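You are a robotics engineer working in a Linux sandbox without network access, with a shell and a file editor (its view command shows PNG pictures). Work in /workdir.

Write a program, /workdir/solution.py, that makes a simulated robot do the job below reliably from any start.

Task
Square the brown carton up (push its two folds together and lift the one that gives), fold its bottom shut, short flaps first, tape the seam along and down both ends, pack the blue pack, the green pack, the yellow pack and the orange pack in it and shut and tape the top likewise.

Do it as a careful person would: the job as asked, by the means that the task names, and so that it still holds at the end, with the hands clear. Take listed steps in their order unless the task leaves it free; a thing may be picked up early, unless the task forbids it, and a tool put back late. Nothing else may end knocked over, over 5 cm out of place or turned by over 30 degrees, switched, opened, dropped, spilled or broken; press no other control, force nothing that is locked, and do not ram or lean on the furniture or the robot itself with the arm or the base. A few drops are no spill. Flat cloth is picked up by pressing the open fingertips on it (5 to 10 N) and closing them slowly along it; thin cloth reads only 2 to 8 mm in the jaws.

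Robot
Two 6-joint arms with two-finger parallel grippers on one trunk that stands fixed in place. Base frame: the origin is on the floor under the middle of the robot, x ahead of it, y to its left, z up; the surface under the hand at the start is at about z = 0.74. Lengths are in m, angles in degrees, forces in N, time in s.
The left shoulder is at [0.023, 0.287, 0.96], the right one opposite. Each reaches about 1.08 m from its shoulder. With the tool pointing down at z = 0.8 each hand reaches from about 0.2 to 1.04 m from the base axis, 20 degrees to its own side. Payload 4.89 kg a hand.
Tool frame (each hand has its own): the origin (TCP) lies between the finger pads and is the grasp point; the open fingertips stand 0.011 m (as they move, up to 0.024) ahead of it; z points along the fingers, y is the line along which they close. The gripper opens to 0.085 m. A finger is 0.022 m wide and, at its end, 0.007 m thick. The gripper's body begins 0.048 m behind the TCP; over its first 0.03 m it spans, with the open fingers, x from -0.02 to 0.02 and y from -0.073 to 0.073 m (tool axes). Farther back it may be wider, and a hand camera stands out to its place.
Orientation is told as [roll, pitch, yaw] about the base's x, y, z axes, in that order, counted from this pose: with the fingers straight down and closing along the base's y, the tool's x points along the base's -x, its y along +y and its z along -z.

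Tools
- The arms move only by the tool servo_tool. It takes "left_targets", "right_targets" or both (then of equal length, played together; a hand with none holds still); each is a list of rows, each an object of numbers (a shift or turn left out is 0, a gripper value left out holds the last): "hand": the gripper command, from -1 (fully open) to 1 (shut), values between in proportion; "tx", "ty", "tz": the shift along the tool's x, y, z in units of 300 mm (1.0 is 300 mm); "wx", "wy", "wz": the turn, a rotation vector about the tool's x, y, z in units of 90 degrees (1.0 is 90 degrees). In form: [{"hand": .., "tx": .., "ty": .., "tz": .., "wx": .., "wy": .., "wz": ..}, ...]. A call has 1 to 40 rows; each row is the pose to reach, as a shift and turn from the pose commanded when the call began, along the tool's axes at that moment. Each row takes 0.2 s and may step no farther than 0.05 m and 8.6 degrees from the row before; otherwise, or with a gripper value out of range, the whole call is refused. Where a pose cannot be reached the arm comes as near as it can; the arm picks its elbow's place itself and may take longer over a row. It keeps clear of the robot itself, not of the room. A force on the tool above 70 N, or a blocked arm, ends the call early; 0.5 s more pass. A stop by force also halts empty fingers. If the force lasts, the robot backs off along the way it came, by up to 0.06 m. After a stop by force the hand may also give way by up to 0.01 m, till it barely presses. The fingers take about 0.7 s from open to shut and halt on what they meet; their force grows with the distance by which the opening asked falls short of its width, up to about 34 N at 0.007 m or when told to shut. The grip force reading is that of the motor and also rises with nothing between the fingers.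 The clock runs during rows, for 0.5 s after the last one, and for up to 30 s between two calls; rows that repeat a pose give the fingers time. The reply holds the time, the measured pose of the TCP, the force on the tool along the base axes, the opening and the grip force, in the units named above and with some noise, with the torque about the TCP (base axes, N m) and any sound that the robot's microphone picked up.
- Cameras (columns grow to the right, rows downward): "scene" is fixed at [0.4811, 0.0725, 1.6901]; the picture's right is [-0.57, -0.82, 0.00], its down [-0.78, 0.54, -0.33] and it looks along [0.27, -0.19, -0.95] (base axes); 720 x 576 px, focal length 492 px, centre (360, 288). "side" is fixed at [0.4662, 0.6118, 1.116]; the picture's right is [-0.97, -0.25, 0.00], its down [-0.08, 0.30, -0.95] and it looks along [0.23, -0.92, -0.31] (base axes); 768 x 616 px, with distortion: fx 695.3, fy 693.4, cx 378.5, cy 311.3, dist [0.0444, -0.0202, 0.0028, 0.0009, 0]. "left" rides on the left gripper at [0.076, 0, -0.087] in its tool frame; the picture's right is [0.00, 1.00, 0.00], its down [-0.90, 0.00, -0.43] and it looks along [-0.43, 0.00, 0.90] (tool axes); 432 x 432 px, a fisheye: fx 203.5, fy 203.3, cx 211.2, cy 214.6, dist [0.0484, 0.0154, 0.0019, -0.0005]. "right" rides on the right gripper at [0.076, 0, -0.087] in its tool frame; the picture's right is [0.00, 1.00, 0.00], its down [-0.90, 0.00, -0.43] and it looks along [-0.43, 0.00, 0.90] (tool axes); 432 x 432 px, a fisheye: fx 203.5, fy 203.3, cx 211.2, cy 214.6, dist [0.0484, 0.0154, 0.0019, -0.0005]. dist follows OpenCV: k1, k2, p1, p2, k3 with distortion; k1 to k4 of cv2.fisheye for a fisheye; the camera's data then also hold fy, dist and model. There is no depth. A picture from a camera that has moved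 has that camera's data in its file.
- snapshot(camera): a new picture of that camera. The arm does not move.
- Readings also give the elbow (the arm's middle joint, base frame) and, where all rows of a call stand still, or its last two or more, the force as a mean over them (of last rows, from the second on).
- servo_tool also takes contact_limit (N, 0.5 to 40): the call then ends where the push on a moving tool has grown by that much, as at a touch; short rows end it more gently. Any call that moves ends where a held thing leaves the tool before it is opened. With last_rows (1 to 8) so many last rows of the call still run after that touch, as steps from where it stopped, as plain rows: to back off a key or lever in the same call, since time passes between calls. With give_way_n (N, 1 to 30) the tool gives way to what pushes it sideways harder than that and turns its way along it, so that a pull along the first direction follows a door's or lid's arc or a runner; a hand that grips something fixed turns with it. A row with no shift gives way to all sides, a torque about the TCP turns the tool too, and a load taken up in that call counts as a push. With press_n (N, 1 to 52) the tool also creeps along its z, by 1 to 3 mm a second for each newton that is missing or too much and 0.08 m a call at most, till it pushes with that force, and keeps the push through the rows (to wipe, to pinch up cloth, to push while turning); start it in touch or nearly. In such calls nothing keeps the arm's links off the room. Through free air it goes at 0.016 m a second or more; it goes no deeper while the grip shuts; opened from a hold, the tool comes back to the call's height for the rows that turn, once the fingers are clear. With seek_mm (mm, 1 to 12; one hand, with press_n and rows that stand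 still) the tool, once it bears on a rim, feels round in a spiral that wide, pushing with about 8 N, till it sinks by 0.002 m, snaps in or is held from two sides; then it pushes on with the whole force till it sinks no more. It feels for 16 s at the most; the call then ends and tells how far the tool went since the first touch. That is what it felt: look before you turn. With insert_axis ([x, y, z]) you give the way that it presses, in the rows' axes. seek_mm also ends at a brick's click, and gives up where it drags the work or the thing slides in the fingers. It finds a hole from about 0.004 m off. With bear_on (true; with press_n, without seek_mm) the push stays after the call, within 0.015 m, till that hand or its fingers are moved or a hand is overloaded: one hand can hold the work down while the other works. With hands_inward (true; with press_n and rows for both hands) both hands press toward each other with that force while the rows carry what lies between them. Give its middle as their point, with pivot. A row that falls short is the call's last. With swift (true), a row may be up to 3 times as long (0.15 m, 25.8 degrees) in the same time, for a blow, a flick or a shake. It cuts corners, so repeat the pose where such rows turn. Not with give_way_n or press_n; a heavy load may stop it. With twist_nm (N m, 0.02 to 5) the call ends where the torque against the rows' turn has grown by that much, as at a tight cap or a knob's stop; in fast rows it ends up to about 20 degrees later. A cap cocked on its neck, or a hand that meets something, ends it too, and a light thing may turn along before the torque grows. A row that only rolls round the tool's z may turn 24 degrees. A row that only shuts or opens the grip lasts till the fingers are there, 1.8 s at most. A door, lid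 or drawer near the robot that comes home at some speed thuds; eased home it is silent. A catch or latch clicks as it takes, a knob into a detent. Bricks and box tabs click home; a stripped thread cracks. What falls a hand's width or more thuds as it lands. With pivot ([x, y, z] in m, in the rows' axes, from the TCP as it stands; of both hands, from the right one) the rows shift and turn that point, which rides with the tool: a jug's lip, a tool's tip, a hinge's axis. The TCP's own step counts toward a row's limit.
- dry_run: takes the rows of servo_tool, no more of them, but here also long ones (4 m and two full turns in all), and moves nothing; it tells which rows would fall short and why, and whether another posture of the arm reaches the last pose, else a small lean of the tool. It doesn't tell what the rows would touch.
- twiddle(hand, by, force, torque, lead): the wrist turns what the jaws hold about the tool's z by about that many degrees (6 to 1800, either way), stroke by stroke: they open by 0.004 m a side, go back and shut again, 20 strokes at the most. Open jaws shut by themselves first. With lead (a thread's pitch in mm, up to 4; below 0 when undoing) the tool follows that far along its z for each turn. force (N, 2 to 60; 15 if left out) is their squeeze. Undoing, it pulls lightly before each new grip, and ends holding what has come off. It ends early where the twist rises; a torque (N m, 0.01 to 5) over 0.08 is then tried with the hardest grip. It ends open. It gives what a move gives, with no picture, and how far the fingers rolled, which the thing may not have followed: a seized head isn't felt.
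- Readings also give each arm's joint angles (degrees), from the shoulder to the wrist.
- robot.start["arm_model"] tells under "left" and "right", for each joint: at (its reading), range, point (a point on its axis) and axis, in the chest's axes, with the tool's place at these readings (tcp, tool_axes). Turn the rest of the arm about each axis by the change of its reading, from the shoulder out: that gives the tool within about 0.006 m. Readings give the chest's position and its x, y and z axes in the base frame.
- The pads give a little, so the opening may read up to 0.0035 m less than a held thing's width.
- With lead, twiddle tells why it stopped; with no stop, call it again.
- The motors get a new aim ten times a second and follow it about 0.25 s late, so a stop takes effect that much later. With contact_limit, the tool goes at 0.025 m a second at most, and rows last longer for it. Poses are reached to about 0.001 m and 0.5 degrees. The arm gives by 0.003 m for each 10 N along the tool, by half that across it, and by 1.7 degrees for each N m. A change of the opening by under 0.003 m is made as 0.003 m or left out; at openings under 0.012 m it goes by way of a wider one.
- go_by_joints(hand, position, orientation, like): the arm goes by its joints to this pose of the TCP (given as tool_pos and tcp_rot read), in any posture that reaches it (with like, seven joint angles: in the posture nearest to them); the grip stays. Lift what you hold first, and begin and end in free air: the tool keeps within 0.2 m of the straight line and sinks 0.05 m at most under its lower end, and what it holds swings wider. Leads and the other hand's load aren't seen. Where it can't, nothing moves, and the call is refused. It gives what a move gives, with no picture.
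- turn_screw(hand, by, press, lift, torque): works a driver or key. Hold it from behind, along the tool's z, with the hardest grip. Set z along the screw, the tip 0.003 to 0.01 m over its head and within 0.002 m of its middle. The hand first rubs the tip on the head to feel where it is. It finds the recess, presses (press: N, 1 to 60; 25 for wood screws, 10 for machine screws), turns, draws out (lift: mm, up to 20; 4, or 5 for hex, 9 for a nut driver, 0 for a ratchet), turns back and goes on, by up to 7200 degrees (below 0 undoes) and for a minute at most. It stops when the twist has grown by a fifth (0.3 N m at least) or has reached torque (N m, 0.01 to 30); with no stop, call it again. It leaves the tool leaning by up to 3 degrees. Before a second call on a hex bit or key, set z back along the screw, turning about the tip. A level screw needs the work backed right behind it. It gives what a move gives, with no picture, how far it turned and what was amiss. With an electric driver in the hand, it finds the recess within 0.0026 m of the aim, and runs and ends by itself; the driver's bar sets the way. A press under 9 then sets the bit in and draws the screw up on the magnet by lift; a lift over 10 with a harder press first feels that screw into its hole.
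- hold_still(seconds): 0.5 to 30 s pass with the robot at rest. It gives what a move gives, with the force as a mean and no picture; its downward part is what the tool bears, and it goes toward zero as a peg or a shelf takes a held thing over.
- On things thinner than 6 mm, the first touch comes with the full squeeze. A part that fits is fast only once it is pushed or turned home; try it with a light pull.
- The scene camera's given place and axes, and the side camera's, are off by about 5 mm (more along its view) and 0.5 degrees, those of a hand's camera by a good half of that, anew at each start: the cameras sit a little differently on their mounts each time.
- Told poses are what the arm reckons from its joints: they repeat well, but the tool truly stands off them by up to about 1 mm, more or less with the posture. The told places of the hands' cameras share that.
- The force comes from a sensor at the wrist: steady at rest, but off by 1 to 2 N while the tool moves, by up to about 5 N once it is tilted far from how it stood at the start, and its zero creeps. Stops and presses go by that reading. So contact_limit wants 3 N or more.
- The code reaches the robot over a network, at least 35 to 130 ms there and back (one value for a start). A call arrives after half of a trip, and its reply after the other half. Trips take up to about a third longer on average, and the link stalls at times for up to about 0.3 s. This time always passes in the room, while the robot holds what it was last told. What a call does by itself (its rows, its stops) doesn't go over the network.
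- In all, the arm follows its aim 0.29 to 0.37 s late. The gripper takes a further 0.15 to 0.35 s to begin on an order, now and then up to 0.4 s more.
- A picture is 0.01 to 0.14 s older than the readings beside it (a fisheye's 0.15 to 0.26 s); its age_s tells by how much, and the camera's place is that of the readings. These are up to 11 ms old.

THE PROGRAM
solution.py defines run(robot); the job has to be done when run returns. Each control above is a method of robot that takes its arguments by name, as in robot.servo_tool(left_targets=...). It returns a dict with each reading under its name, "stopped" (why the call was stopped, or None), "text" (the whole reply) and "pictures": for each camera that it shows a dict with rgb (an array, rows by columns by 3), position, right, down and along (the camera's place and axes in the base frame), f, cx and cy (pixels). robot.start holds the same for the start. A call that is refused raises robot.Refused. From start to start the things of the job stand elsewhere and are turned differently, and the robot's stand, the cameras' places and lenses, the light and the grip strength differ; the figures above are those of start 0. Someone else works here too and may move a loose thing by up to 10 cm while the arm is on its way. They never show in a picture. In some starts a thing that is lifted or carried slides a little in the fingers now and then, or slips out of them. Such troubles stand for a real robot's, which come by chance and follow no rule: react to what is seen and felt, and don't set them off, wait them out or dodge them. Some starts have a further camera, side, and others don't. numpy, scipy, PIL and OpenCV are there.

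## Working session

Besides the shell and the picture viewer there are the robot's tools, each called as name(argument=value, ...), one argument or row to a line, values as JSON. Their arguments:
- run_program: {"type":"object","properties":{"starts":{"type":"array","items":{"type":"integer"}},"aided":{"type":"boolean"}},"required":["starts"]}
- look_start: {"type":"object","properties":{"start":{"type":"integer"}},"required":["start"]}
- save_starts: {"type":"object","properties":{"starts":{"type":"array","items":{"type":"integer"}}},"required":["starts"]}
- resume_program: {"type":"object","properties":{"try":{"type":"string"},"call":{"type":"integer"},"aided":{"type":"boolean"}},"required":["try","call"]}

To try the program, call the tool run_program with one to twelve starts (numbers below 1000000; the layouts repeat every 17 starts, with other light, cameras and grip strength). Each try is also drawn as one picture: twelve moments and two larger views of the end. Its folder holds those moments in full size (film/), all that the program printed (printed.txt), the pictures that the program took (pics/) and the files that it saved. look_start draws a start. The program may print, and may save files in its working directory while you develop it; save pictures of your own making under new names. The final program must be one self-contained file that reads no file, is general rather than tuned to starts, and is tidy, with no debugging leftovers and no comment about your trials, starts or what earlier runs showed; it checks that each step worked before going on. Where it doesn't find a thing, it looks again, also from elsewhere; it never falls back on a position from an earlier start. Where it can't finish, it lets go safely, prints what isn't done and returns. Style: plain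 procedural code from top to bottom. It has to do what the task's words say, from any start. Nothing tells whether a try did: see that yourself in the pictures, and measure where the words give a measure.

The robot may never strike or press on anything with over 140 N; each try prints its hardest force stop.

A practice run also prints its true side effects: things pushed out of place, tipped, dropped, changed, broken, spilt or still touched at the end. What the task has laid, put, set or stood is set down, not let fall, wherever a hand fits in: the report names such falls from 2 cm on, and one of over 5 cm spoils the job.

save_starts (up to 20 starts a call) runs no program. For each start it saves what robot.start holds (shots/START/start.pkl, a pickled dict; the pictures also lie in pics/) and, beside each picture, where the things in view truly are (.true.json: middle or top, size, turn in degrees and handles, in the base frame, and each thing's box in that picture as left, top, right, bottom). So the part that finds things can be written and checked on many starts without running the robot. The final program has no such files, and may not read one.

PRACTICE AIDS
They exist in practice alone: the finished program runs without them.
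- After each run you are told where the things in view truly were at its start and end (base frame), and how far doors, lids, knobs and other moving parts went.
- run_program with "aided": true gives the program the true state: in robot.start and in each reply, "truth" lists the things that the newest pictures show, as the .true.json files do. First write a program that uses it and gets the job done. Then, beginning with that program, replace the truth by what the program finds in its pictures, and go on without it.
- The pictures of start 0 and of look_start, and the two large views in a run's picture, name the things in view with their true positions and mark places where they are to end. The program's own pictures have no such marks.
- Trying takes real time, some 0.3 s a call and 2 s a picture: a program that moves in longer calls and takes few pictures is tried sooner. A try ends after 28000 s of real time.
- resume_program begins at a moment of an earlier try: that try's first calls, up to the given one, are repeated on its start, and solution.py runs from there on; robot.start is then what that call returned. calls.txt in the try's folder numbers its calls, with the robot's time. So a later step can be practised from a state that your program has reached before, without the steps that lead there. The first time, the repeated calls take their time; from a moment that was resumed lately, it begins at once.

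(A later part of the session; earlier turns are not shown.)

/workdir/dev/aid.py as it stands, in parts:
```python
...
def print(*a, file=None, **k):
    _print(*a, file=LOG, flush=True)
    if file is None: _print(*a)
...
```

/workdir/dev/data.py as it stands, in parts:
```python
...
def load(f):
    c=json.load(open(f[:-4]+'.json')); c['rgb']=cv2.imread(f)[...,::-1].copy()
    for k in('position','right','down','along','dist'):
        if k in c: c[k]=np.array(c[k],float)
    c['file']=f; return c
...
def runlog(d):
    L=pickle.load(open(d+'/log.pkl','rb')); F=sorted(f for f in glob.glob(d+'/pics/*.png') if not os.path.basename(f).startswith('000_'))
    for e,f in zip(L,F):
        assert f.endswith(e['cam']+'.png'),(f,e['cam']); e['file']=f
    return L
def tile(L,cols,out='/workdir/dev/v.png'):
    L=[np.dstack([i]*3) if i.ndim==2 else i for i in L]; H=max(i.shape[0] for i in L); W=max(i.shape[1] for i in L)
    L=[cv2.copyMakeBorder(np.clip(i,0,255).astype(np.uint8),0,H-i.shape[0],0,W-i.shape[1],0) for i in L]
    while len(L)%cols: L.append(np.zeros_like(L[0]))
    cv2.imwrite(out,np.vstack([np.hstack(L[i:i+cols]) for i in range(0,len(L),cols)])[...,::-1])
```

```bash
cd /workdir; cat src/5_tape.py src/6_packs.py src/7_run.py
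```

```text
# ---------------------------------------------------------------- taping

def gun_hold():
    """The pose of the tool in the gun's frame, as the handle is taken."""
    fingers = blend(-UP, toward(0), GUN_LEAN)
    return tool_with([0, 0, 0.004], GUN_GRIP, tool_axes(fingers, toward(180)))


def holds_gun():
    return abs(reading("right", "finger_gap") - HANDLE_WIDTH) < 0.007


def take_gun():
    """Picks the gun up by its handle, and notes where it belongs."""
    grip(right=0.065)
    for _ in range(4):
        gun = see_gun()
        grasp = gun @ gun_hold()
        come_down(1.0, right=shifted(grasp, UP * 0.1))
        if gun_has_moved(gun):
            rise(1.0, "right")
            continue
        move(step=0.02, right=shifted(grasp, UP * 0.045))
        if not move(step=0.005, touch=8, right=grasp):
            grip(right=SHUT)
            if holds_gun():
                world["held"] = "gun"
                world["gun home"] = gun if world["gun home"] is None else world["gun home"]
                move(step=0.01, right=shifted(grasp, UP * 0.03))
                rise(0.97, "right")
            if holds_gun():
                return
            grip(right=0.065)
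        rise(1.0, "right")
    raise Trouble("the tape gun cannot be picked up")


def put_gun_back():
    home = world["gun home"]
    travel(right=raised("right", home @ gun_hold(), 1.0))
    rest = home @ see_gun_hold()
    move(step=0.025, right=shifted(rest, UP * 0.025))
    if not holds_gun():
        raise Trouble("the tape gun has slipped out of the fingers")
    move(step=0.004, touch=3, right=shifted(rest, -UP * 0.008))
    grip(right=0.06)
    world.update({"gun": home, "gun home": None, "held": None})
    rise(1.0, "right")


def gun_at(box, along, height, lean):
    """The gun with its roller at this place over the seam, its handle leaning the way it travels."""
    x, z = blend(-UP, box[:3, 0], lean), -box[:3, 1]
    return tool_with(ROLLER, place(box, [along, 0, height]), np.column_stack([x, np.cross(z, x), z]))


def lay_strip(box):
    """Rolls the tape up the far end wall, along the seam and down the near end wall, and cuts it."""
    along, across = box[:3, 0], box[:3, 1]

    def roll(*stations, step=0.005):
        move(step=step, swing=3, right=[gun_at(box, *station) @ hold for station in stations])
        if not holds_gun():
            raise Trouble("the tape gun has slipped out of the fingers")

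    travel(right=gun_at(box, 0.16, 0.1, 0) @ gun_hold())
    hold = see_gun_hold()
    roll((0.14, 0.0, 0), step=0.02)
    hold = see_gun_hold()
    roll((0.135, -0.005, 0))
    tare("right")
    link["heard"] = ""
    roll((0.114, -0.005, 0))
    box = shifted(box, -along * (bear("right", 6, along, give=0.0015) - 0.006))
    roll((0.108, 0.024, 0), (0.110, 0.04, 10), (0.112, 0.052, 20), (0.112, 0.058, 20), (0.108, 0.0605, 20),
         (0.102, 0.060, 20), (0.09, 0.058, 20), (0.075, 0.057, 20))
    roll((0.05, 0.057, 25), (0.02, 0.057, 25), step=0.008)
    if "rip" not in link["heard"]:
        raise Trouble("no tape comes off the roll")

    def beside(lean):
        axes = tool_axes(along * lean - across * 0.6 - UP, -along)
        return [touching(place(box, [-0.05, 0.058, HALF_HEIGHT + above]), UP, axes, SHUT) for above in (0.04, 0.014, 0.002)]

    path = beside(least_lean("left", beside, (0.5, 0.7, 0.9, 1.1)))
    move(step=0.008, left=shifted(link["aim"]["left"], UP * 0.04 - along * 0.02))
    grip(left=SHUT)
    move(left=path[:2])
    tare("left")
    move(step=0.004, left=path[2])
    bear("left", 14)

    roll((-0.02, 0.056, 30), (-0.06, 0.056, 40), (-0.1, 0.056, 50), step=0.008)
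    roll((-0.112, 0.058, 58), (-0.121, 0.056, 58), (-0.123, 0.048, 58), (-0.121, 0.04, 58), (-0.114, 0.035, 58),
         (-0.114, -0.006, 58), step=0.004)
    link["heard"] = ""
    for lean in (50, 45, 41, 37, 33):
        roll((-0.114, -0.006, lean))
        if "snap" in link["heard"]:
            break
    roll((-0.15, 0.0, lean))
    move(step=0.02, right=gun_at(box, -0.15, 0.1, 45) @ hold)


def shut_and_tape(before, after):
    fold_flaps(see_carton(after) if world["short flaps in"] else set_for_work(before))
    box = see_carton(after)
    take_gun()
    lay_strip(box)
    rise(box[2, 3] + 0.16, "left")
    park("left")
    put_gun_back()
    check_tape(see_carton(after))
    world["short flaps in"] = False


# ---------------------------------------------------------------- packing

def pack_hold(size, side, lean):
    """The pose of the tool in a pack's frame: across its width, the camera to one end and the wrist leaning there."""
    camera_side = side * toward(0)
    return pose([0, 0, 0.028 - size[2] / 2], tool_axes(blend(-UP, -camera_side, lean), camera_side))


def hand_clearance(name, grasp):
    """The smallest gap between a hand at this pose and the carton, the other packs and the bench."""
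    balls = np.column_stack([place(grasp, HAND_BALLS[:, :3]), HAND_BALLS[:, 3]])
    blocks = [(frame, np.array(size) / 2) for other, (frame, size) in world["packs"].items() if other != name]
    blocks += [(world["carton"], OPEN_CARTON), (level_pose(0, 0, 0), np.array([9, 9, 0]))]
    return min(clearance(block, half, balls) for block, half in blocks)


def place_in_carton(name, size, side):
    """The frame of a pack on its stack, turned so that the hand's camera is toward the carton's middle."""
    end = STACKS[name]
    under = sum(height for other, height in world["packed"].items() if STACKS[other] == end)
    height = BOARD * 2 - CENTRE_HEIGHT["upright"] + under + size[2] / 2
    return world["carton"] @ pose([end * 0.048, 0, height], turn(UP, 90 + 90 * end * side))


def workable(hand, name, grasp):
    """Whether the hand can get to this pose on the bench, and away from it, past the carton."""
    hover = shifted(grasp, UP * 0.09)
    if hand_clearance(name, grasp) < 0.004 or not reaches(hand, grasp, hover):
        return False
    way = np.linspace(hover[:3, 3], raised(hand, hover, 0.99)[:3, 3], 5)
    return clearance(world["carton"], OPEN_CARTON, np.column_stack([way, np.full(5, 0.05)])) > 0


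def direct_way(name, frame, size):
    """The hand and the side of a hold with which the pack goes straight into the carton, if any does."""
    ways = []
    for hand, side in [(hand, side) for hand in HANDS for side in (1, -1)]:
        hold = pack_hold(size, side, 12)
        inside = place_in_carton(name, size, side) @ hold
        if workable(hand, name, frame @ hold) and reaches(hand, inside, shifted(inside, UP * 0.2)):
            ways.append((min(hand_clearance(name, frame @ hold), 0.02), posture(hand, frame @ hold)[2], hand, side))
    return (*max(ways)[2:], 12, None) if ways else None


def relay_way(name, frame, size):
    """A hand, a hold and a free place on the bench from which the pack can go on into the carton."""
    spots = [level_pose(world["edge"] + ahead, y, 0, size[2] / 2)
             for ahead in (0.06, 0.11, 0.16, 0.21) for y in np.arange(-0.45, 0.15, 0.04)]
    spots = [spot for spot in spots
             if clearance(spot, np.zeros(3), pack_balls(but=name) + gun_balls()) > 0.075
             and clearance(world["carton"], OPEN_CARTON, [*spot[:3, 3], 0]) > 0.08]
    spots.sort(key=lambda spot: gap_between(spot, frame)[0] + 2 * np.linalg.norm(spot[:3, 3] - shoulder("right")))
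    for hand, side, lean in [(hand, side, lean) for lean in (12, -10, 25, -25) for hand in HANDS for side in (1, -1)]:
        hold = pack_hold(size, side, lean)
        if not workable(hand, name, frame @ hold):
            continue
        for goal in [spot @ pose([0, 0, 0], turn(UP, heading_of(frame) + swing))
                     for spot in spots for swing in (0, 30, -30, 60, -60, 90, -90)]:
            if workable(hand, name, goal @ hold) and direct_way(name, goal, size):
                return hand, side, lean, goal
    return None


def draw_nearer(name, frame, size):
    """Slides a pack that neither hand can take toward the robot and away from the carton, under a fingertip."""
    hand = "left" if frame[1, 3] > world["carton"][1, 3] else "right"
    outward = unit((frame[:3, 3] - shoulder(hand)) * [1, 1, 0])

    def merit(slide):
        balls = [[*(frame[:3, 3] + slide * share), 0.045] for share in (0.3, 0.6, 1.0)]
        return (min(clearance(world["carton"], OPEN_CARTON, balls), 0.05) - 0.3 * slide @ outward
                + min(clearance(shifted(frame, slide), np.array(size) / 2, pack_balls(but=name)), 0.02)
                - max(0, world["edge"] + 0.05 - frame[0, 3] - slide[0]))

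    slide = max((toward(heading) * 0.1 for heading in range(90, 271, 15)), key=merit)

    def on_top(lean):
        axes = tool_axes(outward * lean - UP, -outward)
        return [touching(place(frame, [0, 0, size[2] / 2 + above]), UP, axes, SHUT) for above in (0.015, 0.0)]

    above, on = on_top(least_lean(hand, on_top, (0.3, 0.5, 0.7, 0.9)))
    grip(**{hand: SHUT})
    come_down(0.99, **{hand: above})
    tare(hand)
    move(step=0.004, **{hand: on})
    bear(hand, 5)
    move(step=0.01, **{hand: shifted(link["aim"][hand], slide)})
    rise(0.99, hand)
    park(hand)
    world["packs"][name] = shifted(frame, slide), size


def holds_pack(hand, size):
    return abs(reading(hand, "finger_gap") - size[1]) < 0.008


def take_pack(name):
    """Picks a pack up. Returns the hand, its hold and, if it cannot go straight in, a place to relay it to."""
    frame, size = see_pack(name)
    for _ in range(5):
        way = direct_way(name, frame, size) or relay_way(name, frame, size)
        if way is None:
            draw_nearer(name, frame, size)
            frame, size = see_pack(name)
            continue
        hand, side, lean, relay = way
        hold = pack_hold(size, side, lean)
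        grip(**{hand: size[1] + 0.02})
        come_down(1.0, **{hand: shifted(frame @ hold, UP * 0.09)})
        seen, size = see_pack(name, hand)
        moved, frame = gap_between(frame, seen), seen
        if moved[0] < 0.025 and moved[1] < 12:
            break
        rise(1.0, hand)
        park(hand)
    else:
        raise Trouble(f"the {name} pack cannot be reached")
    move(step=0.02, **{hand: shifted(frame @ hold, UP * 0.04)})
    if move(step=0.005, touch=6, **{hand: frame @ hold}):
        raise Trouble(f"the fingers have come down on the {name} pack")
    grip(**{hand: SHUT})
    if not holds_pack(hand, size):
        raise Trouble(f"the {name} pack is not between the fingers")
    world["held"] = name, hand, hold
    move(step=0.015, **{hand: shifted(frame @ hold, UP * 0.08)})
    rise(0.99, hand)
    return hand, side, hold, relay


def set_down(name, hand, goal, hold, clear):
    """Lowers the held pack, upright over the last stretch (clear), onto what lies under the goal, and lets go."""
    size = world["packs"][name][1]
    travel(**{hand: raised(hand, goal @ hold, 0.99)})
    if holds_pack(hand, size):
        hold = see_pack_hold(name, hand, hold)
        move(step=0.02, **{hand: [shifted(goal @ hold, UP * above) for above in (clear, 0.025)]})
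    if not holds_pack(hand, size):
        raise Trouble(f"the {name} pack has slipped out of the fingers")
    move(step=0.004, touch=3, **{hand: shifted(goal @ hold, -UP * 0.015)})
    grip(**{hand: size[1] + 0.012})
    world["packs"][name], world["held"] = (goal, size), None
    move(step=0.02, **{hand: shifted(goal @ hold, UP * clear)})
    rise(0.99, hand)


def pack_one(name):
    park(*HANDS)
    for _ in range(3):
        if lies_in_carton(name):
            del world["packs"][name]
            return
        hand, side, hold, relay = take_pack(name)
        size = world["packs"][name][1]
        goal = place_in_carton(name, size, side) if relay is None else relay
        set_down(name, hand, goal, hold, 0.19 if relay is None else 0.09)
        park(hand)
    raise Trouble(f"the {name} pack is not in the carton")


# ---------------------------------------------------------------- the job

def withdraw(hand):
    """Backs a hand away from whatever it touches, and up."""
    here = link["aim"][hand] = tool_pose(hand)
    if here[2, 3] < 1.05:
        move(step=0.015, **{hand: shifted(here, UP * 0.01 - here[:3, 2] * 0.025)})
        move(step=0.02, **{hand: raised(hand, link["aim"][hand], 1.05)})


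def let_go():
    """Puts back what a hand still holds, and parks both hands."""
    held, world["held"] = world["held"], None
    withdraw("left")
    if held == "gun" and holds_gun():
        park("left")
        link["aim"]["right"] = tool_pose("right")
        move(step=0.01, right=shifted(link["aim"]["right"], UP * 0.12))
        put_gun_back()
    withdraw("right")
    if held not in (None, "gun"):
        name, hand, hold = held
        if holds_pack(hand, world["packs"][name][1]):
            set_down(name, hand, world["packs"][name][0], hold, 0.09)
    park(*HANDS)


def attempt(title, step, *arguments):
    """Does a step, again if it has not worked; tells whether it is done."""
    for _ in range(5):
        try:
            step(*arguments)
            return True
        except Trouble as trouble:
            print(f"Trying to {title}: {trouble}.")
        try:
            let_go()
        except Trouble as trouble:
            print(f"Drawing the hands back: {trouble}.")
    return False


def run(robot):
    link.update(robot=robot, reply=robot.start)
    steps = [("draw the hands back", let_go),
             ("find the things on the bench", survey),
             ("square the carton up", square_up),
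             ("stand it bottom up", roll_over, "tube", "standing"),
             ("shut and tape its bottom", shut_and_tape, "standing", "bottom up"),
             ("lay it on its side", roll_over, "bottom up", "on its side"),
             ("stand it upright", roll_over, "on its side", "upright"),
             ("set it ready for packing", set_for_work, "upright"),
             *[(f"pack the {name} pack", pack_one, name) for name in PACKS],
             ("shut and tape its top", shut_and_tape, "upright", "closed"),
             ("take the hands clear", let_go)]
    for number, step in enumerate(steps):
        if not attempt(*step):
            print("Not done:", "; ".join(title for title, *_ in steps[number:]) + ".")
            return
    print("The carton is packed, shut and taped.")
```

```bash
cd /workdir; cat dev/aid.py dev/aid2.py dev/ba.sh dev/data.py dev/cam.py dev/res.py
```

```text
# ---------------------------------------------------------------- DEV: truth in place of vision
import pickle, sys
np.set_printoptions(precision=4, suppress=True, linewidth=170)
DEV = {"n": 0, "log": [], "truth": {}, "fake": None, "seen": {}}
_servo = servo
LOG = open("moves.txt", "w"); _print = print
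def print(*a, file=None, **k):
    _print(*a, file=LOG, flush=True)
    if file is None: _print(*a)
def where():
    f = sys._getframe(2); out = []
    while f:
        if f.f_code.co_name not in ("move", "servo", "run", "<module>", "<dictcomp>") and f.f_code.co_filename == where.__code__.co_filename: out.append("%s:%d" % (f.f_code.co_name, f.f_lineno))
        f = f.f_back
    return " ".join(out[:3])
def servo(**a):
    r = _servo(**a); DEV["n"] += 1
    if DEV["fake"] is None:
        odd = [l[:150] for l in r["text"].split("\n") if l.startswith("heard") or "out of reach" in l]
        if True:
            print(file=LOG, flush=True, *["%d t%.0f %s |" % (DEV["n"], r["time"], where())], *["%s %s F%s g%.4f" % (h[0], r[h + "_tool_pos"], r[h + "_wrist_force"], r[h + "_finger_gap"]) for h in HANDS], *[(r["stopped"] or "")[:90]], *odd)
    return r
def snapshot(camera):
    r = link["robot"].snapshot(camera=camera); p = r["pictures"][camera]; DEV["n"] += 1; t = r.get("truth") or []
    if isinstance(t, dict): t = t.get("things", t)
    DEV["truth"] = {x["name"]: x for x in t}; DEV["seen"].update(DEV["truth"])
    if DEV["fake"] is None:
        DEV["log"].append(dict(n=DEV["n"], cam=camera, where=where(), truth=DEV["truth"], world=pickle.loads(pickle.dumps(world)), tool={h: tool_pose(h) for h in HANDS}, gap={h: float(reading(h, "finger_gap")) for h in HANDS}))
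        pickle.dump(DEV["log"], open("log.pkl", "wb"))
    return p
def true_carton(T, state):
    if state == "flat":
        if "brown carton" in T: t = T["brown carton"]; return level_pose(*t["centre"][:2], t["yaw"]) @ pose([.075, 0, 0], np.eye(3))
        t = T["brown carton inside"]; return level_pose(*t["top"][:2], t["yaw"]) @ pose([.075, .042, 0], np.eye(3))
    A = []; B = []
    for e, s in (("bottom", -1), ("top", 1)):
        for n, p in (("front", [0, s * .048, -.0768]), ("back", [0, s * .048, .0768]), ("left", [-.1068, s * .0435, 0]), ("right", [.1068, s * .0435, 0])):
            t = T.get(f"brown carton {n} {e} flap")
            if t: A.append(p); B.append(t["pivot"])
    for n, p in (("", [0, 0, -.0768]), (" back wall", [0, 0, .0768]), (" left wall", [-.1068, 0, 0]), (" right wall", [.1068, 0, 0])):
        t = T.get("brown carton" + n)
        if t: A.append(p); B.append(t["centre"])
    A = np.array(A); B = np.array(B); R = Rotation.align_vectors(B - B.mean(0), A - A.mean(0))[0].as_matrix()
    c = B.mean(0) - R @ A.mean(0)
    F = level_pose(c[0], c[1], heading_of(R), c[2] - BENCH)
    return F
def flap_text(T):
    return {n.replace("brown carton ", "").replace(" flap", "").replace(" bottom", "B").replace(" top", "T"): t["now"] for n, t in T.items() if "now" in t and abs(t["now"]) > .9 and n[-9:] not in ("back wall", "left wall")}
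def true_thing(T, name, height):
    t = T[name]; return level_pose(*t["centre"][:2], t["yaw"], height)
def say(tag, F, *more):
    if DEV["fake"] is None: print("   >>", tag, F[:3, 3], "%.1f" % heading_of(F), *more)
def survey():
    if DEV["fake"] is not None: world.update(DEV["fake"]); return
    snapshot("scene"); T = DEV["seen"]
    world["carton"] = true_carton(T, "flat")
    look_at("right", np.array([world["carton"][0, 3] + .03, world["carton"][1, 3] - .3, BENCH]), .4)
    world["gun"] = true_thing(T, "red tape gun", GUN_HEIGHT)
    world["packs"] = {n: (true_thing(T, n + " pack", s[2] / 2), s) for n, s in PACKS.items()}
    world["edge"] = EDGES[int(np.argmin([np.linalg.norm(world["packs"]["blue"][0][:2, 3] - b) for b in BLUES]))]
    say("gun", world["gun"], world["edge"])
def see_carton(state, *others):
    F = world["carton"]
    look_at("right", F[:3, 3], .38); world["state"] = state
    if DEV["fake"] is None:
        T = dict(DEV["truth"]); snapshot("scene"); T.update(DEV["truth"])
        G = true_carton(T, state); say("carton " + state, G, "err", (G - F)[:3, 3], "%.1f" % (heading_of(G) - heading_of(F)), flap_text(T)); F = G
        if state != "flat": F[2, 3] = BENCH + CENTRE_HEIGHT[state]
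    world["carton"] = F
    return F
def see_gun():
    look_at("right", world["gun"][:3, 3], .3)
    if DEV["fake"] is None: world["gun"] = true_thing(DEV["truth"], "red tape gun", GUN_HEIGHT); say("gun", world["gun"])
    return world["gun"]
def gun_has_moved(gun):
    snapshot("right")
    return DEV["fake"] is None and ("red tape gun" not in DEV["truth"] or gap_between(gun, true_thing(DEV["truth"], "red tape gun", GUN_HEIGHT))[0] > .01)
def see_gun_hold():
    snapshot("right"); hold = gun_hold()
    if DEV["fake"] is None:
        t = DEV["truth"].get("red tape gun")
        if t:
            d = place(hold, place(np.linalg.inv(tool_pose("right")), t["centre"])); print("   >> gun centre in nominal gun frame", d, t["yaw"], t["tilt"])
            hold = shifted(hold, -d * [1, 0, 0])
    return hold
def check_tape(box):
    if DEV["fake"] is None: print("   >>", [t for n, t in DEV["seen"].items() if "tape" in n and "gun" not in n and "roll" not in n])
def see_pack(name, hand=None):
    snapshot(hand or "scene")
    if DEV["fake"] is None and name + " pack" in DEV["truth"]:
        t = DEV["truth"][name + " pack"]; F = true_thing(DEV["truth"], name + " pack", PACKS[name][2] / 2); say(name, F, (F - world["packs"][name][0])[:3, 3], t["tilt"])
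        world["packs"][name] = F, PACKS[name]
    return world["packs"][name]
def see_pack_hold(name, hand, hold):
    snapshot(hand)
    if DEV["fake"] is None and name + " pack" in DEV["truth"]:
        t = DEV["truth"][name + " pack"]; print("   >> pack in hand", place(hold, place(np.linalg.inv(tool_pose(hand)), t["centre"])), t["tilt"])
    return hold
def lies_in_carton(name):
    F = world["packs"][name][0]
    if clearance(world["carton"], np.array([.1, .07, .1]), [*F[:3, 3], 0]) > 0: return False
    snapshot("scene")
    if DEV["fake"] is None:
        t = DEV["truth"].get(name + " pack"); print("   >> packed", t and (place(np.linalg.inv(world["carton"]), t["centre"]), t["yaw"], t["tilt"]))
    world["packed"][name] = PACKS[name][2]
    return True
EDGES = [0.544, 0.638, 0.56, 0.61, 0.64, 0.592, 0.602, 0.70, 0.556, 0.51, 0.70, 0.55, 0.55, 0.552, 0.58, 0.596, 0.608]
BLUES = [[0.623, 0.027], [0.76, 0.042], [0.656, 0.085], [0.682, 0.174], [0.705, 0.086], [0.934, 0.125], [0.857, -0.03], [0.805, 0.122], [0.622, 0.172], [0.625, 0.077], [0.8, -0.103], [0.629, -0.029], [0.645, -0.05], [0.626, 0.149], [0.748, 0.202], [0.779, 0.026], [0.665, 0.065]]

_attempt = attempt
def attempt(title, *a):
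    if DEV["fake"] is None: DEV.setdefault("marks", {})[title] = (DEV["n"], pickle.loads(pickle.dumps(world))); pickle.dump((DEV["marks"], link["robot"].start.get("arm_model")), open("marks.pkl", "wb")); print("== %d %s" % (DEV["n"], title))
    return _attempt(title, *a)
#!/bin/bash
# aided build; extra files may override run
cd /workdir; cat src/1_base.py src/2_look.py src/4_carton.py src/5_tape.py src/6_packs.py src/7_run.py dev/aid.py dev/aid2.py "$@" > solution.py; python3 -m py_compile solution.py
import glob,json,pickle,os,numpy as np,cv2
def load(f):
    c=json.load(open(f[:-4]+'.json')); c['rgb']=cv2.imread(f)[...,::-1].copy()
    for k in('position','right','down','along','dist'):
        if k in c: c[k]=np.array(c[k],float)
    c['file']=f; return c
def start(i):
    T={}
    for f in glob.glob(f'/workdir/shots/{i}/pics/*.true.json'):
        for t in json.load(open(f))['things']: T[t['name']]=t
    return {k:load(f'/workdir/shots/{i}/pics/000_{k}.png') for k in('scene','left','right')},T
def runlog(d):
    L=pickle.load(open(d+'/log.pkl','rb')); F=sorted(f for f in glob.glob(d+'/pics/*.png') if not os.path.basename(f).startswith('000_'))
    for e,f in zip(L,F):
        assert f.endswith(e['cam']+'.png'),(f,e['cam']); e['file']=f
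    return L
def tile(L,cols,out='/workdir/dev/v.png'):
    L=[np.dstack([i]*3) if i.ndim==2 else i for i in L]; H=max(i.shape[0] for i in L); W=max(i.shape[1] for i in L)
    L=[cv2.copyMakeBorder(np.clip(i,0,255).astype(np.uint8),0,H-i.shape[0],0,W-i.shape[1],0) for i in L]
    while len(L)%cols: L.append(np.zeros_like(L[0]))
    cv2.imwrite(out,np.vstack([np.hstack(L[i:i+cols]) for i in range(0,len(L),cols)])[...,::-1])
def project(c,P):
    P=np.asarray(P,float); d=P-np.asarray(c['position'])
    x,y,z=d@np.asarray(c['right']),d@np.asarray(c['down']),d@np.asarray(c['along'])
    k=c.get('dist'); fy=c.get('fy',c['f'])
    if c.get('model')=='fisheye':
        r=np.hypot(x,y)+1e-12; t=np.arctan2(r,z)
        s=t*(1+k[0]*t**2+k[1]*t**4+k[2]*t**6+k[3]*t**8)/r; u,v=x*s,y*s
    else:
        z=np.maximum(z,1e-3); u,v=x/z,y/z
        if k is not None:
            r2=np.minimum(u*u+v*v,1.2); s=1+k[0]*r2+k[1]*r2**2+k[4]*r2**3
            u,v=u*s+2*k[2]*u*v+k[3]*(r2+2*u*u),v*s+k[2]*(r2+2*v*v)+2*k[3]*u*v
    return np.stack([c['cx']+c['f']*u,c['cy']+fy*v],-1)
def ray(c,uv):
    uv=np.asarray(uv,float); K=np.array([[c['f'],0,c['cx']],[0,c.get('fy',c['f']),c['cy']],[0,0,1]])
    q=uv.reshape(-1,1,2)
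    if c.get('model')=='fisheye': n=cv2.fisheye.undistortPoints(q,K,np.array(c['dist'],float))
    else: n=cv2.undistortPoints(q,K,np.array(c.get('dist',np.zeros(5)),float))
    n=n.reshape(uv.shape)
    d=n[...,:1]*np.asarray(c['right'])+n[...,1:]*np.asarray(c['down'])+np.asarray(c['along'])
    return d/np.linalg.norm(d,axis=-1,keepdims=True)
def on_z(c,uv,z):
    d=ray(c,uv); p=np.asarray(c['position']); return p+d*((z-p[2])/d[...,2:])
def rectify(c,o,eu,ev,nu,nv,img=None):
    """picture of the plane o+i*eu+j*ev"""
    j,i=np.mgrid[0:nv,0:nu]; P=np.asarray(o)+i[...,None]*np.asarray(eu)+j[...,None]*np.asarray(ev)
    m=project(c,P).astype(np.float32)
    return cv2.remap(c['rgb'] if img is None else img,m[...,0],m[...,1],cv2.INTER_CUBIC)
def load(f):
    c=json.load(open(f[:-4]+'.json')); c['rgb']=cv2.imread(f)[...,::-1].copy(); return c
"""res.py RUN 'step title part' : appends a resume shim to solution.py, prints the call number"""
import sys,glob,pickle,base64
d=sorted(glob.glob('/workdir/runs/%s*'%sys.argv[1]))[0]; marks,am=pickle.load(open(d+'/marks.pkl','rb'))
t=[k for k in marks if sys.argv[2] in k][0]; n,w=marks[t]
blob=base64.b64encode(pickle.dumps((w,am))).decode()
open('/workdir/solution.py','a').write('''
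import base64
_run, _att = run, attempt
def attempt(title, *a):
    if title == %r: DEV["go"] = True
    return _att(title, *a) if DEV.get("go") else True
def run(robot):
    w, am = pickle.loads(base64.b64decode(%r)); world.update(w); DEV["n"] = %d
    robot.start.update({"arm_model": am, "chest position": [0, 0, .96], "chest axes": np.eye(3)})
    link.update(robot=robot); servo(left_targets=[{"tx": 0.}], right_targets=[{"tx": 0.}]); robot.start.update({k: v for k, v in link["reply"].items() if k != "pictures"})
    for h in HANDS: link["aim"][h] = tool_pose(h)
    _run(robot)
'''%(t,blob,n))
print(d.split('/')[-1],n)
```

```bash
cd /workdir/dev; python3 -c "
from data import *
for d in ['025_start0','026_start10','026_start6']:
    L=runlog('/workdir/runs/'+d)
    print(d,len(L))
    for i,e in enumerate(L): print(i,e['n'],e['cam'],e['where'][:60],e['world']['state'])
" | cut -c1-110 | head -120; ls /workdir/runs; cat ../shots/0/pics/000_scene.true.json | head -c 3500
```

```text
025_start0 43
0 4 scene survey:997 flat
1 6 right look_at:353 survey:999 flat
2 8 right look_at:353 see_carton:1006 square_up:470 flat
3 9 scene see_carton:1008 square_up:470 flat
4 22 right look_at:353 see_carton:1006 square_up:470 flat
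5 23 scene see_carton:1008 square_up:470 flat
6 37 right look_at:353 see_carton:1006 square_up:470 flat
7 38 scene see_carton:1008 square_up:470 flat
8 51 right look_at:353 see_carton:1006 square_up:479 flat
9 52 scene see_carton:1008 square_up:479 tube
10 53 right look_at:353 see_carton:1006 roll_over:543 tube
11 54 scene see_carton:1008 roll_over:543 tube
12 63 right look_at:353 see_carton:1006 roll_over:553 tube
13 64 scene see_carton:1008 roll_over:553 standing
14 65 right look_at:353 see_carton:1006 set_for_work:561 standing
15 66 scene see_carton:1008 set_for_work:561 shut_and_tape:751 standing
16 97 right look_at:353 see_carton:1006 shut_and_tape:752 standing
17 98 scene see_carton:1008 shut_and_tape:752 bottom up
18 101 right look_at:353 see_gun:1014 take_gun:667 bottom up
19 104 right gun_has_moved:1018 take_gun:670 shut_and_tape:753 bottom up
20 111 right see_gun_hold:1021 lay_strip:712 shut_and_tape:754 bottom up
21 113 right see_gun_hold:1021 lay_strip:714 shut_and_tape:754 bottom up
22 138 right see_gun_hold:1021 put_gun_back:688 shut_and_tape:757 bottom up
23 144 right look_at:353 see_carton:1006 shut_and_tape:758 bottom up
24 145 scene see_carton:1008 shut_and_tape:758 bottom up
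25 146 right look_at:353 see_carton:1006 roll_over:543 bottom up
26 147 scene see_carton:1008 roll_over:543 bottom up
27 156 right look_at:353 see_carton:1006 roll_over:548 bottom up
28 157 scene see_carton:1008 roll_over:548 bottom up
29 166 right look_at:353 see_carton:1006 roll_over:553 bottom up
30 167 scene see_carton:1008 roll_over:553 on its side
31 168 right look_at:353 see_carton:1006 roll_over:543 on its side
32 169 scene see_carton:1008 roll_over:543 on its side
33 178 right look_at:353 see_carton:1006 roll_over:553 on its side
34 179 scene see_carton:1008 roll_over:553 upright
35 180 right look_at:353 see_carton:1006 set_for_work:561 upright
36 181 scene see_carton:1008 set_for_work:561 upright
37 183 scene see_pack:1031 take_pack:859 pack_one:910 upright
38 187 right see_pack:1031 take_pack:870 pack_one:910 upright
39 194 right see_pack_hold:1037 set_down:894 pack_one:913 upright
40 201 scene lies_in_carton:1044 pack_one:907 upright
41 202 scene see_pack:1031 take_pack:859 pack_one:910 upright
42 206 right see_pack:1031 take_pack:870 pack_one:910 upright
026_start10 23
0 6 scene survey:1053 attempt:970 attempt:1111 flat
1 8 right look_at:357 survey:1055 attempt:970 flat
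2 10 right look_at:357 see_carton:1062 square_up:475 flat
3 11 scene see_carton:1064 square_up:475 attempt:970 flat
4 26 right look_at:357 see_carton:1062 square_up:475 flat
5 27 scene see_carton:1064 square_up:475 attempt:970 flat
6 41 right look_at:357 see_carton:1062 square_up:475 flat
7 42 scene see_carton:1064 square_up:475 attempt:970 flat
8 55 right look_at:357 see_carton:1062 square_up:484 flat
9 56 scene see_carton:1064 square_up:484 attempt:970 flat
10 69 right look_at:357 see_carton:1062 square_up:486 flat
11 70 scene see_carton:1064 square_up:486 attempt:970 tube
12 71 right look_at:357 see_carton:1062 roll_over:550 tube
13 72 scene see_carton:1064 roll_over:550 attempt:970 tube
14 81 right look_at:357 see_carton:1062 roll_over:560 tube
15 82 scene see_carton:1064 roll_over:560 attempt:970 standing
16 83 right look_at:357 see_carton:1062 set_for_work:568 standing
17 84 scene see_carton:1064 set_for_work:568 shut_and_tape:769 standing
18 93 right look_at:357 see_carton:1062 set_for_work:568 standing
19 94 scene see_carton:1064 set_for_work:568 shut_and_tape:769 standing
20 129 right look_at:357 see_carton:1062 shut_and_tape:770 standing
21 130 scene see_carton:1064 shut_and_tape:770 attempt:970 bottom up
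22 133 right look_at:357 see_gun:1070 take_gun:680 bottom up
026_start6 17
0 6 scene survey:1053 attempt:970 attempt:1111 flat
1 8 right look_at:357 survey:1055 attempt:970 flat
2 10 right look_at:357 see_carton:1062 square_up:475 flat
3 11 scene see_carton:1064 square_up:475 attempt:970 flat
4 25 right look_at:357 see_carton:1062 square_up:475 flat
5 26 scene see_carton:1064 square_up:475 attempt:970 flat
6 39 right look_at:357 see_carton:1062 square_up:486 flat
7 40 scene see_carton:1064 square_up:486 attempt:970 tube
8 41 right look_at:357 see_carton:1062 roll_over:550 tube
9 42 scene see_carton:1064 roll_over:550 attempt:970 tube
10 51 right look_at:357 see_carton:1062 roll_over:560 tube
11 52 scene see_carton:1064 roll_over:560 attempt:970 standing
12 53 right look_at:357 see_carton:1062 set_for_work:568 standing
13 54 scene see_carton:1064 set_for_work:568 shut_and_tape:769 standing
14 86 right look_at:357 see_carton:1062 shut_and_tape:770 standing
15 87 scene see_carton:1064 shut_and_tape:770 attempt:970 bottom up
16 90 right look_at:357 see_gun:1070 take_gun:680 bottom up
002_start0
003_start3
004_start3
005_start3
006_start3
007_start3
008_start3
009_start3
010_start3
011_start3
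012_start3
013_start3
014_start3
015_start3
016_start3
017_start3
018_start3
019_start3
020_start3
021_start3
022_start3
023_start0
024_start0
025_start0
026_start10
026_start6
{"time_s": 0.0, "things": [{"name": "brown carton", "centre": [0.782, -0.224, 0.742], "size": [0.21, 0.096, 0.004], "yaw": -101.0, "tilt": 0, "foot_top_z": [0.74, 0.743]}, {"name": "blue pack", "centre": [0.623, 0.027, 0.757], "size": [0.072, 0.056, 0.034], "yaw": -38.0, "tilt": 0, "foot_top_z": [0.74, 0.774], "box": [317, 363, 351, 405]}, {"name": "brown carton inside", "top": [0.741, -0.217, 0.818], "size": [0.198, 0.138], "yaw": -101.0}, {"name": "green pack", "centre": [0.771, -0.018, 0.755], "size": [0.066, 0.045, 0.03], "yaw": 150.0, "tilt": 0, "foot_top_z": [0.74, 0.77], "box": [299, 290, 324, 328]}, {"name": "yellow pack", "centre": [0.85, 0.106, 0.753], "size": [0.06, 0.036, 0.026], "yaw": -177.0, "tilt": 0, "foot_top_z": [0.74, 0.766], "box": [220, 294, 254, 331]}, {"name": "orange pack", "centre": [0.859, 0.014, 0.754], "size": [0.075, 0.04, 0.028], "yaw": 99.0, "tilt": 0, "foot_top_z": [0.74, 0.768], "box": [253, 263, 296, 304]}, {"name": "brown carton back bottom flap", "centre": [0.67, -0.356, 0.751], "handles": [[0.634, -0.384, 0.751]], "moves": "turns", "axis": [-0.19, -0.98, 0.0], "pivot": [0.707, -0.363, 0.751], "now": 0.0, "shut_open": [90.0, 0.0], "box": [424, 226, 529, 294]}, {"name": "brown carton right bottom flap", "centre": [0.668, -0.386, 0.744], "handles": [[0.643, -0.357, 0.744]], "moves": "turns", "axis": [0.19, 0.98, -0.03], "pivot": [0.706, -0.393, 0.744], "now": -0.0, "shut_open": [90.0, 0.0]}, {"name": "brown carton back wall", "centre": [0.755, -0.372, 0.751], "moves": "turns", "axis": [-0.98, 0.19, 0.0], "pivot": [0.735, -0.475, 0.749], "now": 178.0, "shut_open":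 [90.0, 0.0], "box": [401, 188, 512, 263]}, {"name": "brown carton front bottom flap", "centre": [0.698, -0.208, 0.742], "handles": [[0.675, -0.169, 0.742]], "moves": "turns", "axis": [0.19, 0.98, 0.0], "pivot": [0.735, -0.215, 0.742], "now": 0.0, "shut_open": [90.0, 0.0], "box": [357, 263, 463, 325]}, {"name": "brown carton left bottom flap", "centre": [0.707, -0.179, 0.748], "handles": [[0.673, -0.198, 0.749]], "moves": "turns", "axis": [-0.19, -0.98, 0.03], "pivot": [0.744, -0.187, 0.748], "now": 0.0, "shut_open": [90.0, 0.0], "box": [356, 262, 437, 322]}, {"name": "brown carton left wall", "centre": [0.788, -0.195, 0.748], "moves": "turns", "axis": [-0.98, 0.19, 0.0], "pivot": [0.774, -0.268, 0.749], "now": 2.0, "shut_open": [90.0, 0.0], "box": [337, 226, 421, 290]}, {"name": "brown carton back top flap", "centre": [0.839, -0.388, 0.751], "handles": [[0.869, -0.393, 0.751]], "moves": "turns", "axis": [0.19, 0.98, 0.0], "pivot": [0.802, -0.381, 0.751], "now": 0.0, "shut_open": [90.0, 0.0], "box": [388, 162, 488, 223]}, {"name": "red tape gun", "centre": [0.768, -0.574, 0.769], "size": [0.307, 0.125, 0.058], "yaw": 5.0, "tilt": 0, "foot_top_z": [0.74, 0.798], "handles": [[0.676, -0.598, 0.769]], "box": [485, 102, 586, 208]}, {"name": "brown carton front top flap", "centre": [0.867, -0.24, 0.742], "handles": [[0.896, -0.246, 0.742]], "moves": "turns", "axis": [-0.19, -0.98, 0.0], "pivot": [0.83, -0.233, 0.742], "now": 0.0, "shut_open": [90.0, 0.0], "box": [324, 196, 402, 251]}, {"name": "brown carton left top flap", "centre": [0.869, -0.21, 0.748], "handles": [[0.898, -0.216, 0.748]], "moves": "turns", "axis": [0.19, 0.98, -0.03], "pivot": [0.831, -0.203, 0.748], "now": 0.0, "shut_open": [90.0, 0.0], "box": [325, 197, 401, 252]}]}
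```

```bash
cd /workdir/dev; python3 -c "
from data import *
L=runlog('/workdir/runs/025_start0')
tile([load(L[i]['file'])['rgb'] for i in (1,2,6,8,12,16,18,19,20,21,23,27,29,33,38,39)],4)
"
```

```text
(no output)
```

View /workdir/dev/v.png

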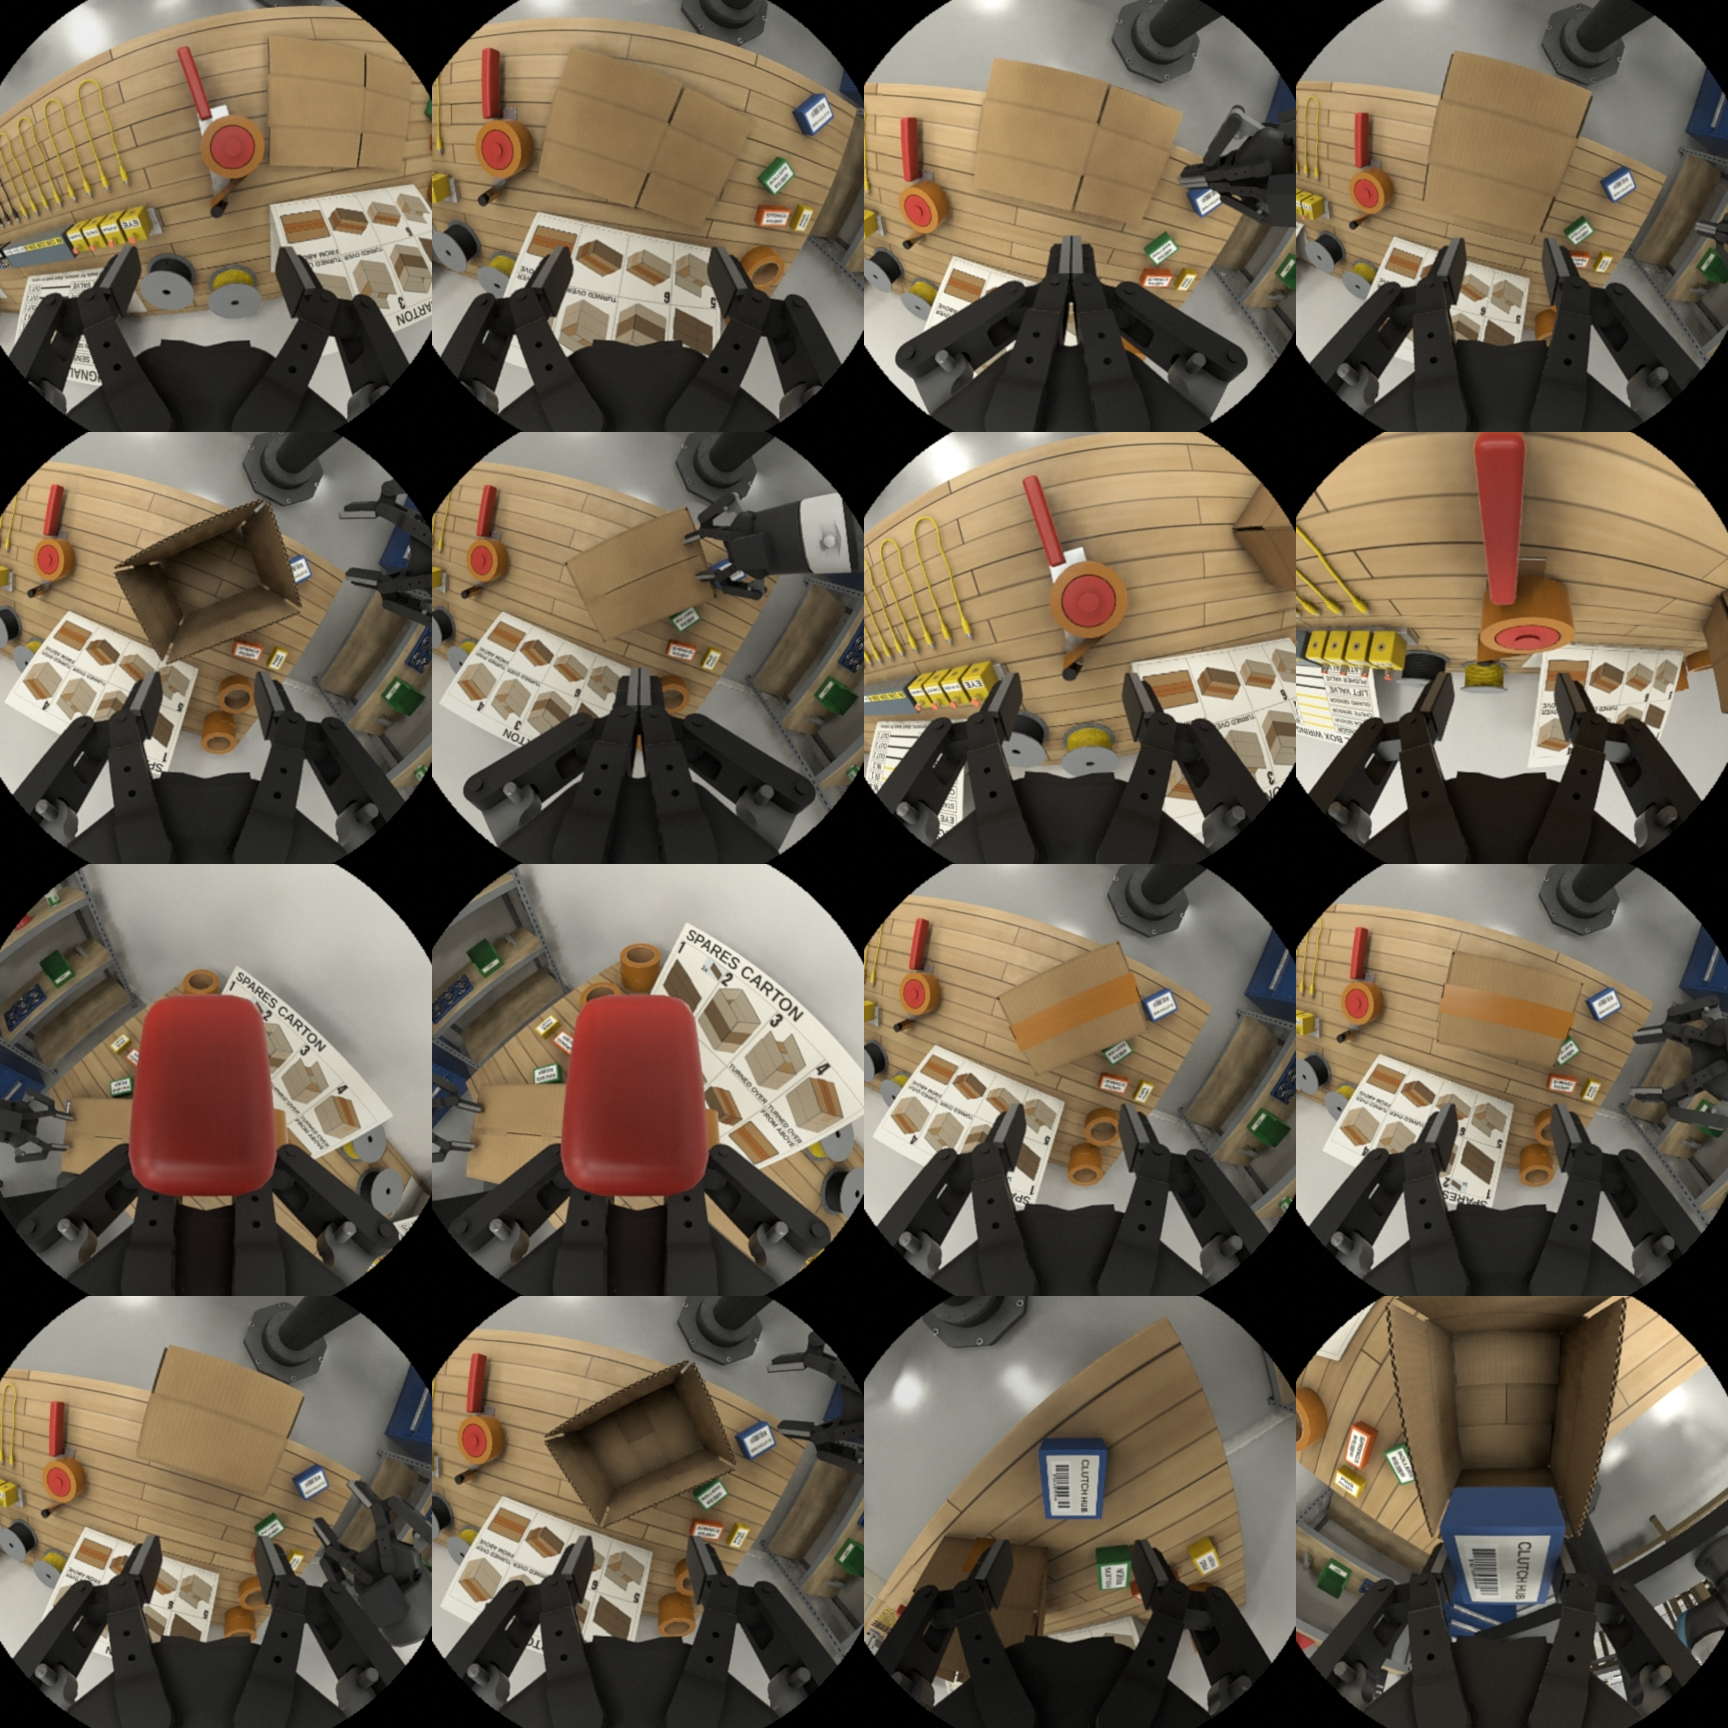

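```bash
cd /workdir/dev; python3 -c "
from data import *
L=runlog('/workdir/runs/025_start0')
out=[]
for i in (2,8,12,16,23,29):
    im=load(L[i]['file'])['rgb'].astype(np.float32)
    im=cv2.GaussianBlur(im,(0,0),0.8)+2
    l=np.log(im); rb=l[...,0]-l[...,2]; rg=l[...,0]-l[...,1]
    m=(rb>0.35)&(rb<0.75)&(im[...,0]>90)
    a,b=np.median(rb[m]),np.median(rg[m]); print(a,b)
    out.append((128+(rb-a)*600)[:300]); out.append((128+(rg-b)*1400)[:300])
tile(out,4)
"
```

```text
0.5287194 0.17719126
0.5426972 0.18341875
0.49436283 0.16870928
0.5160904 0.17491913
0.50762796 0.1716876
0.53117895 0.18125486
```

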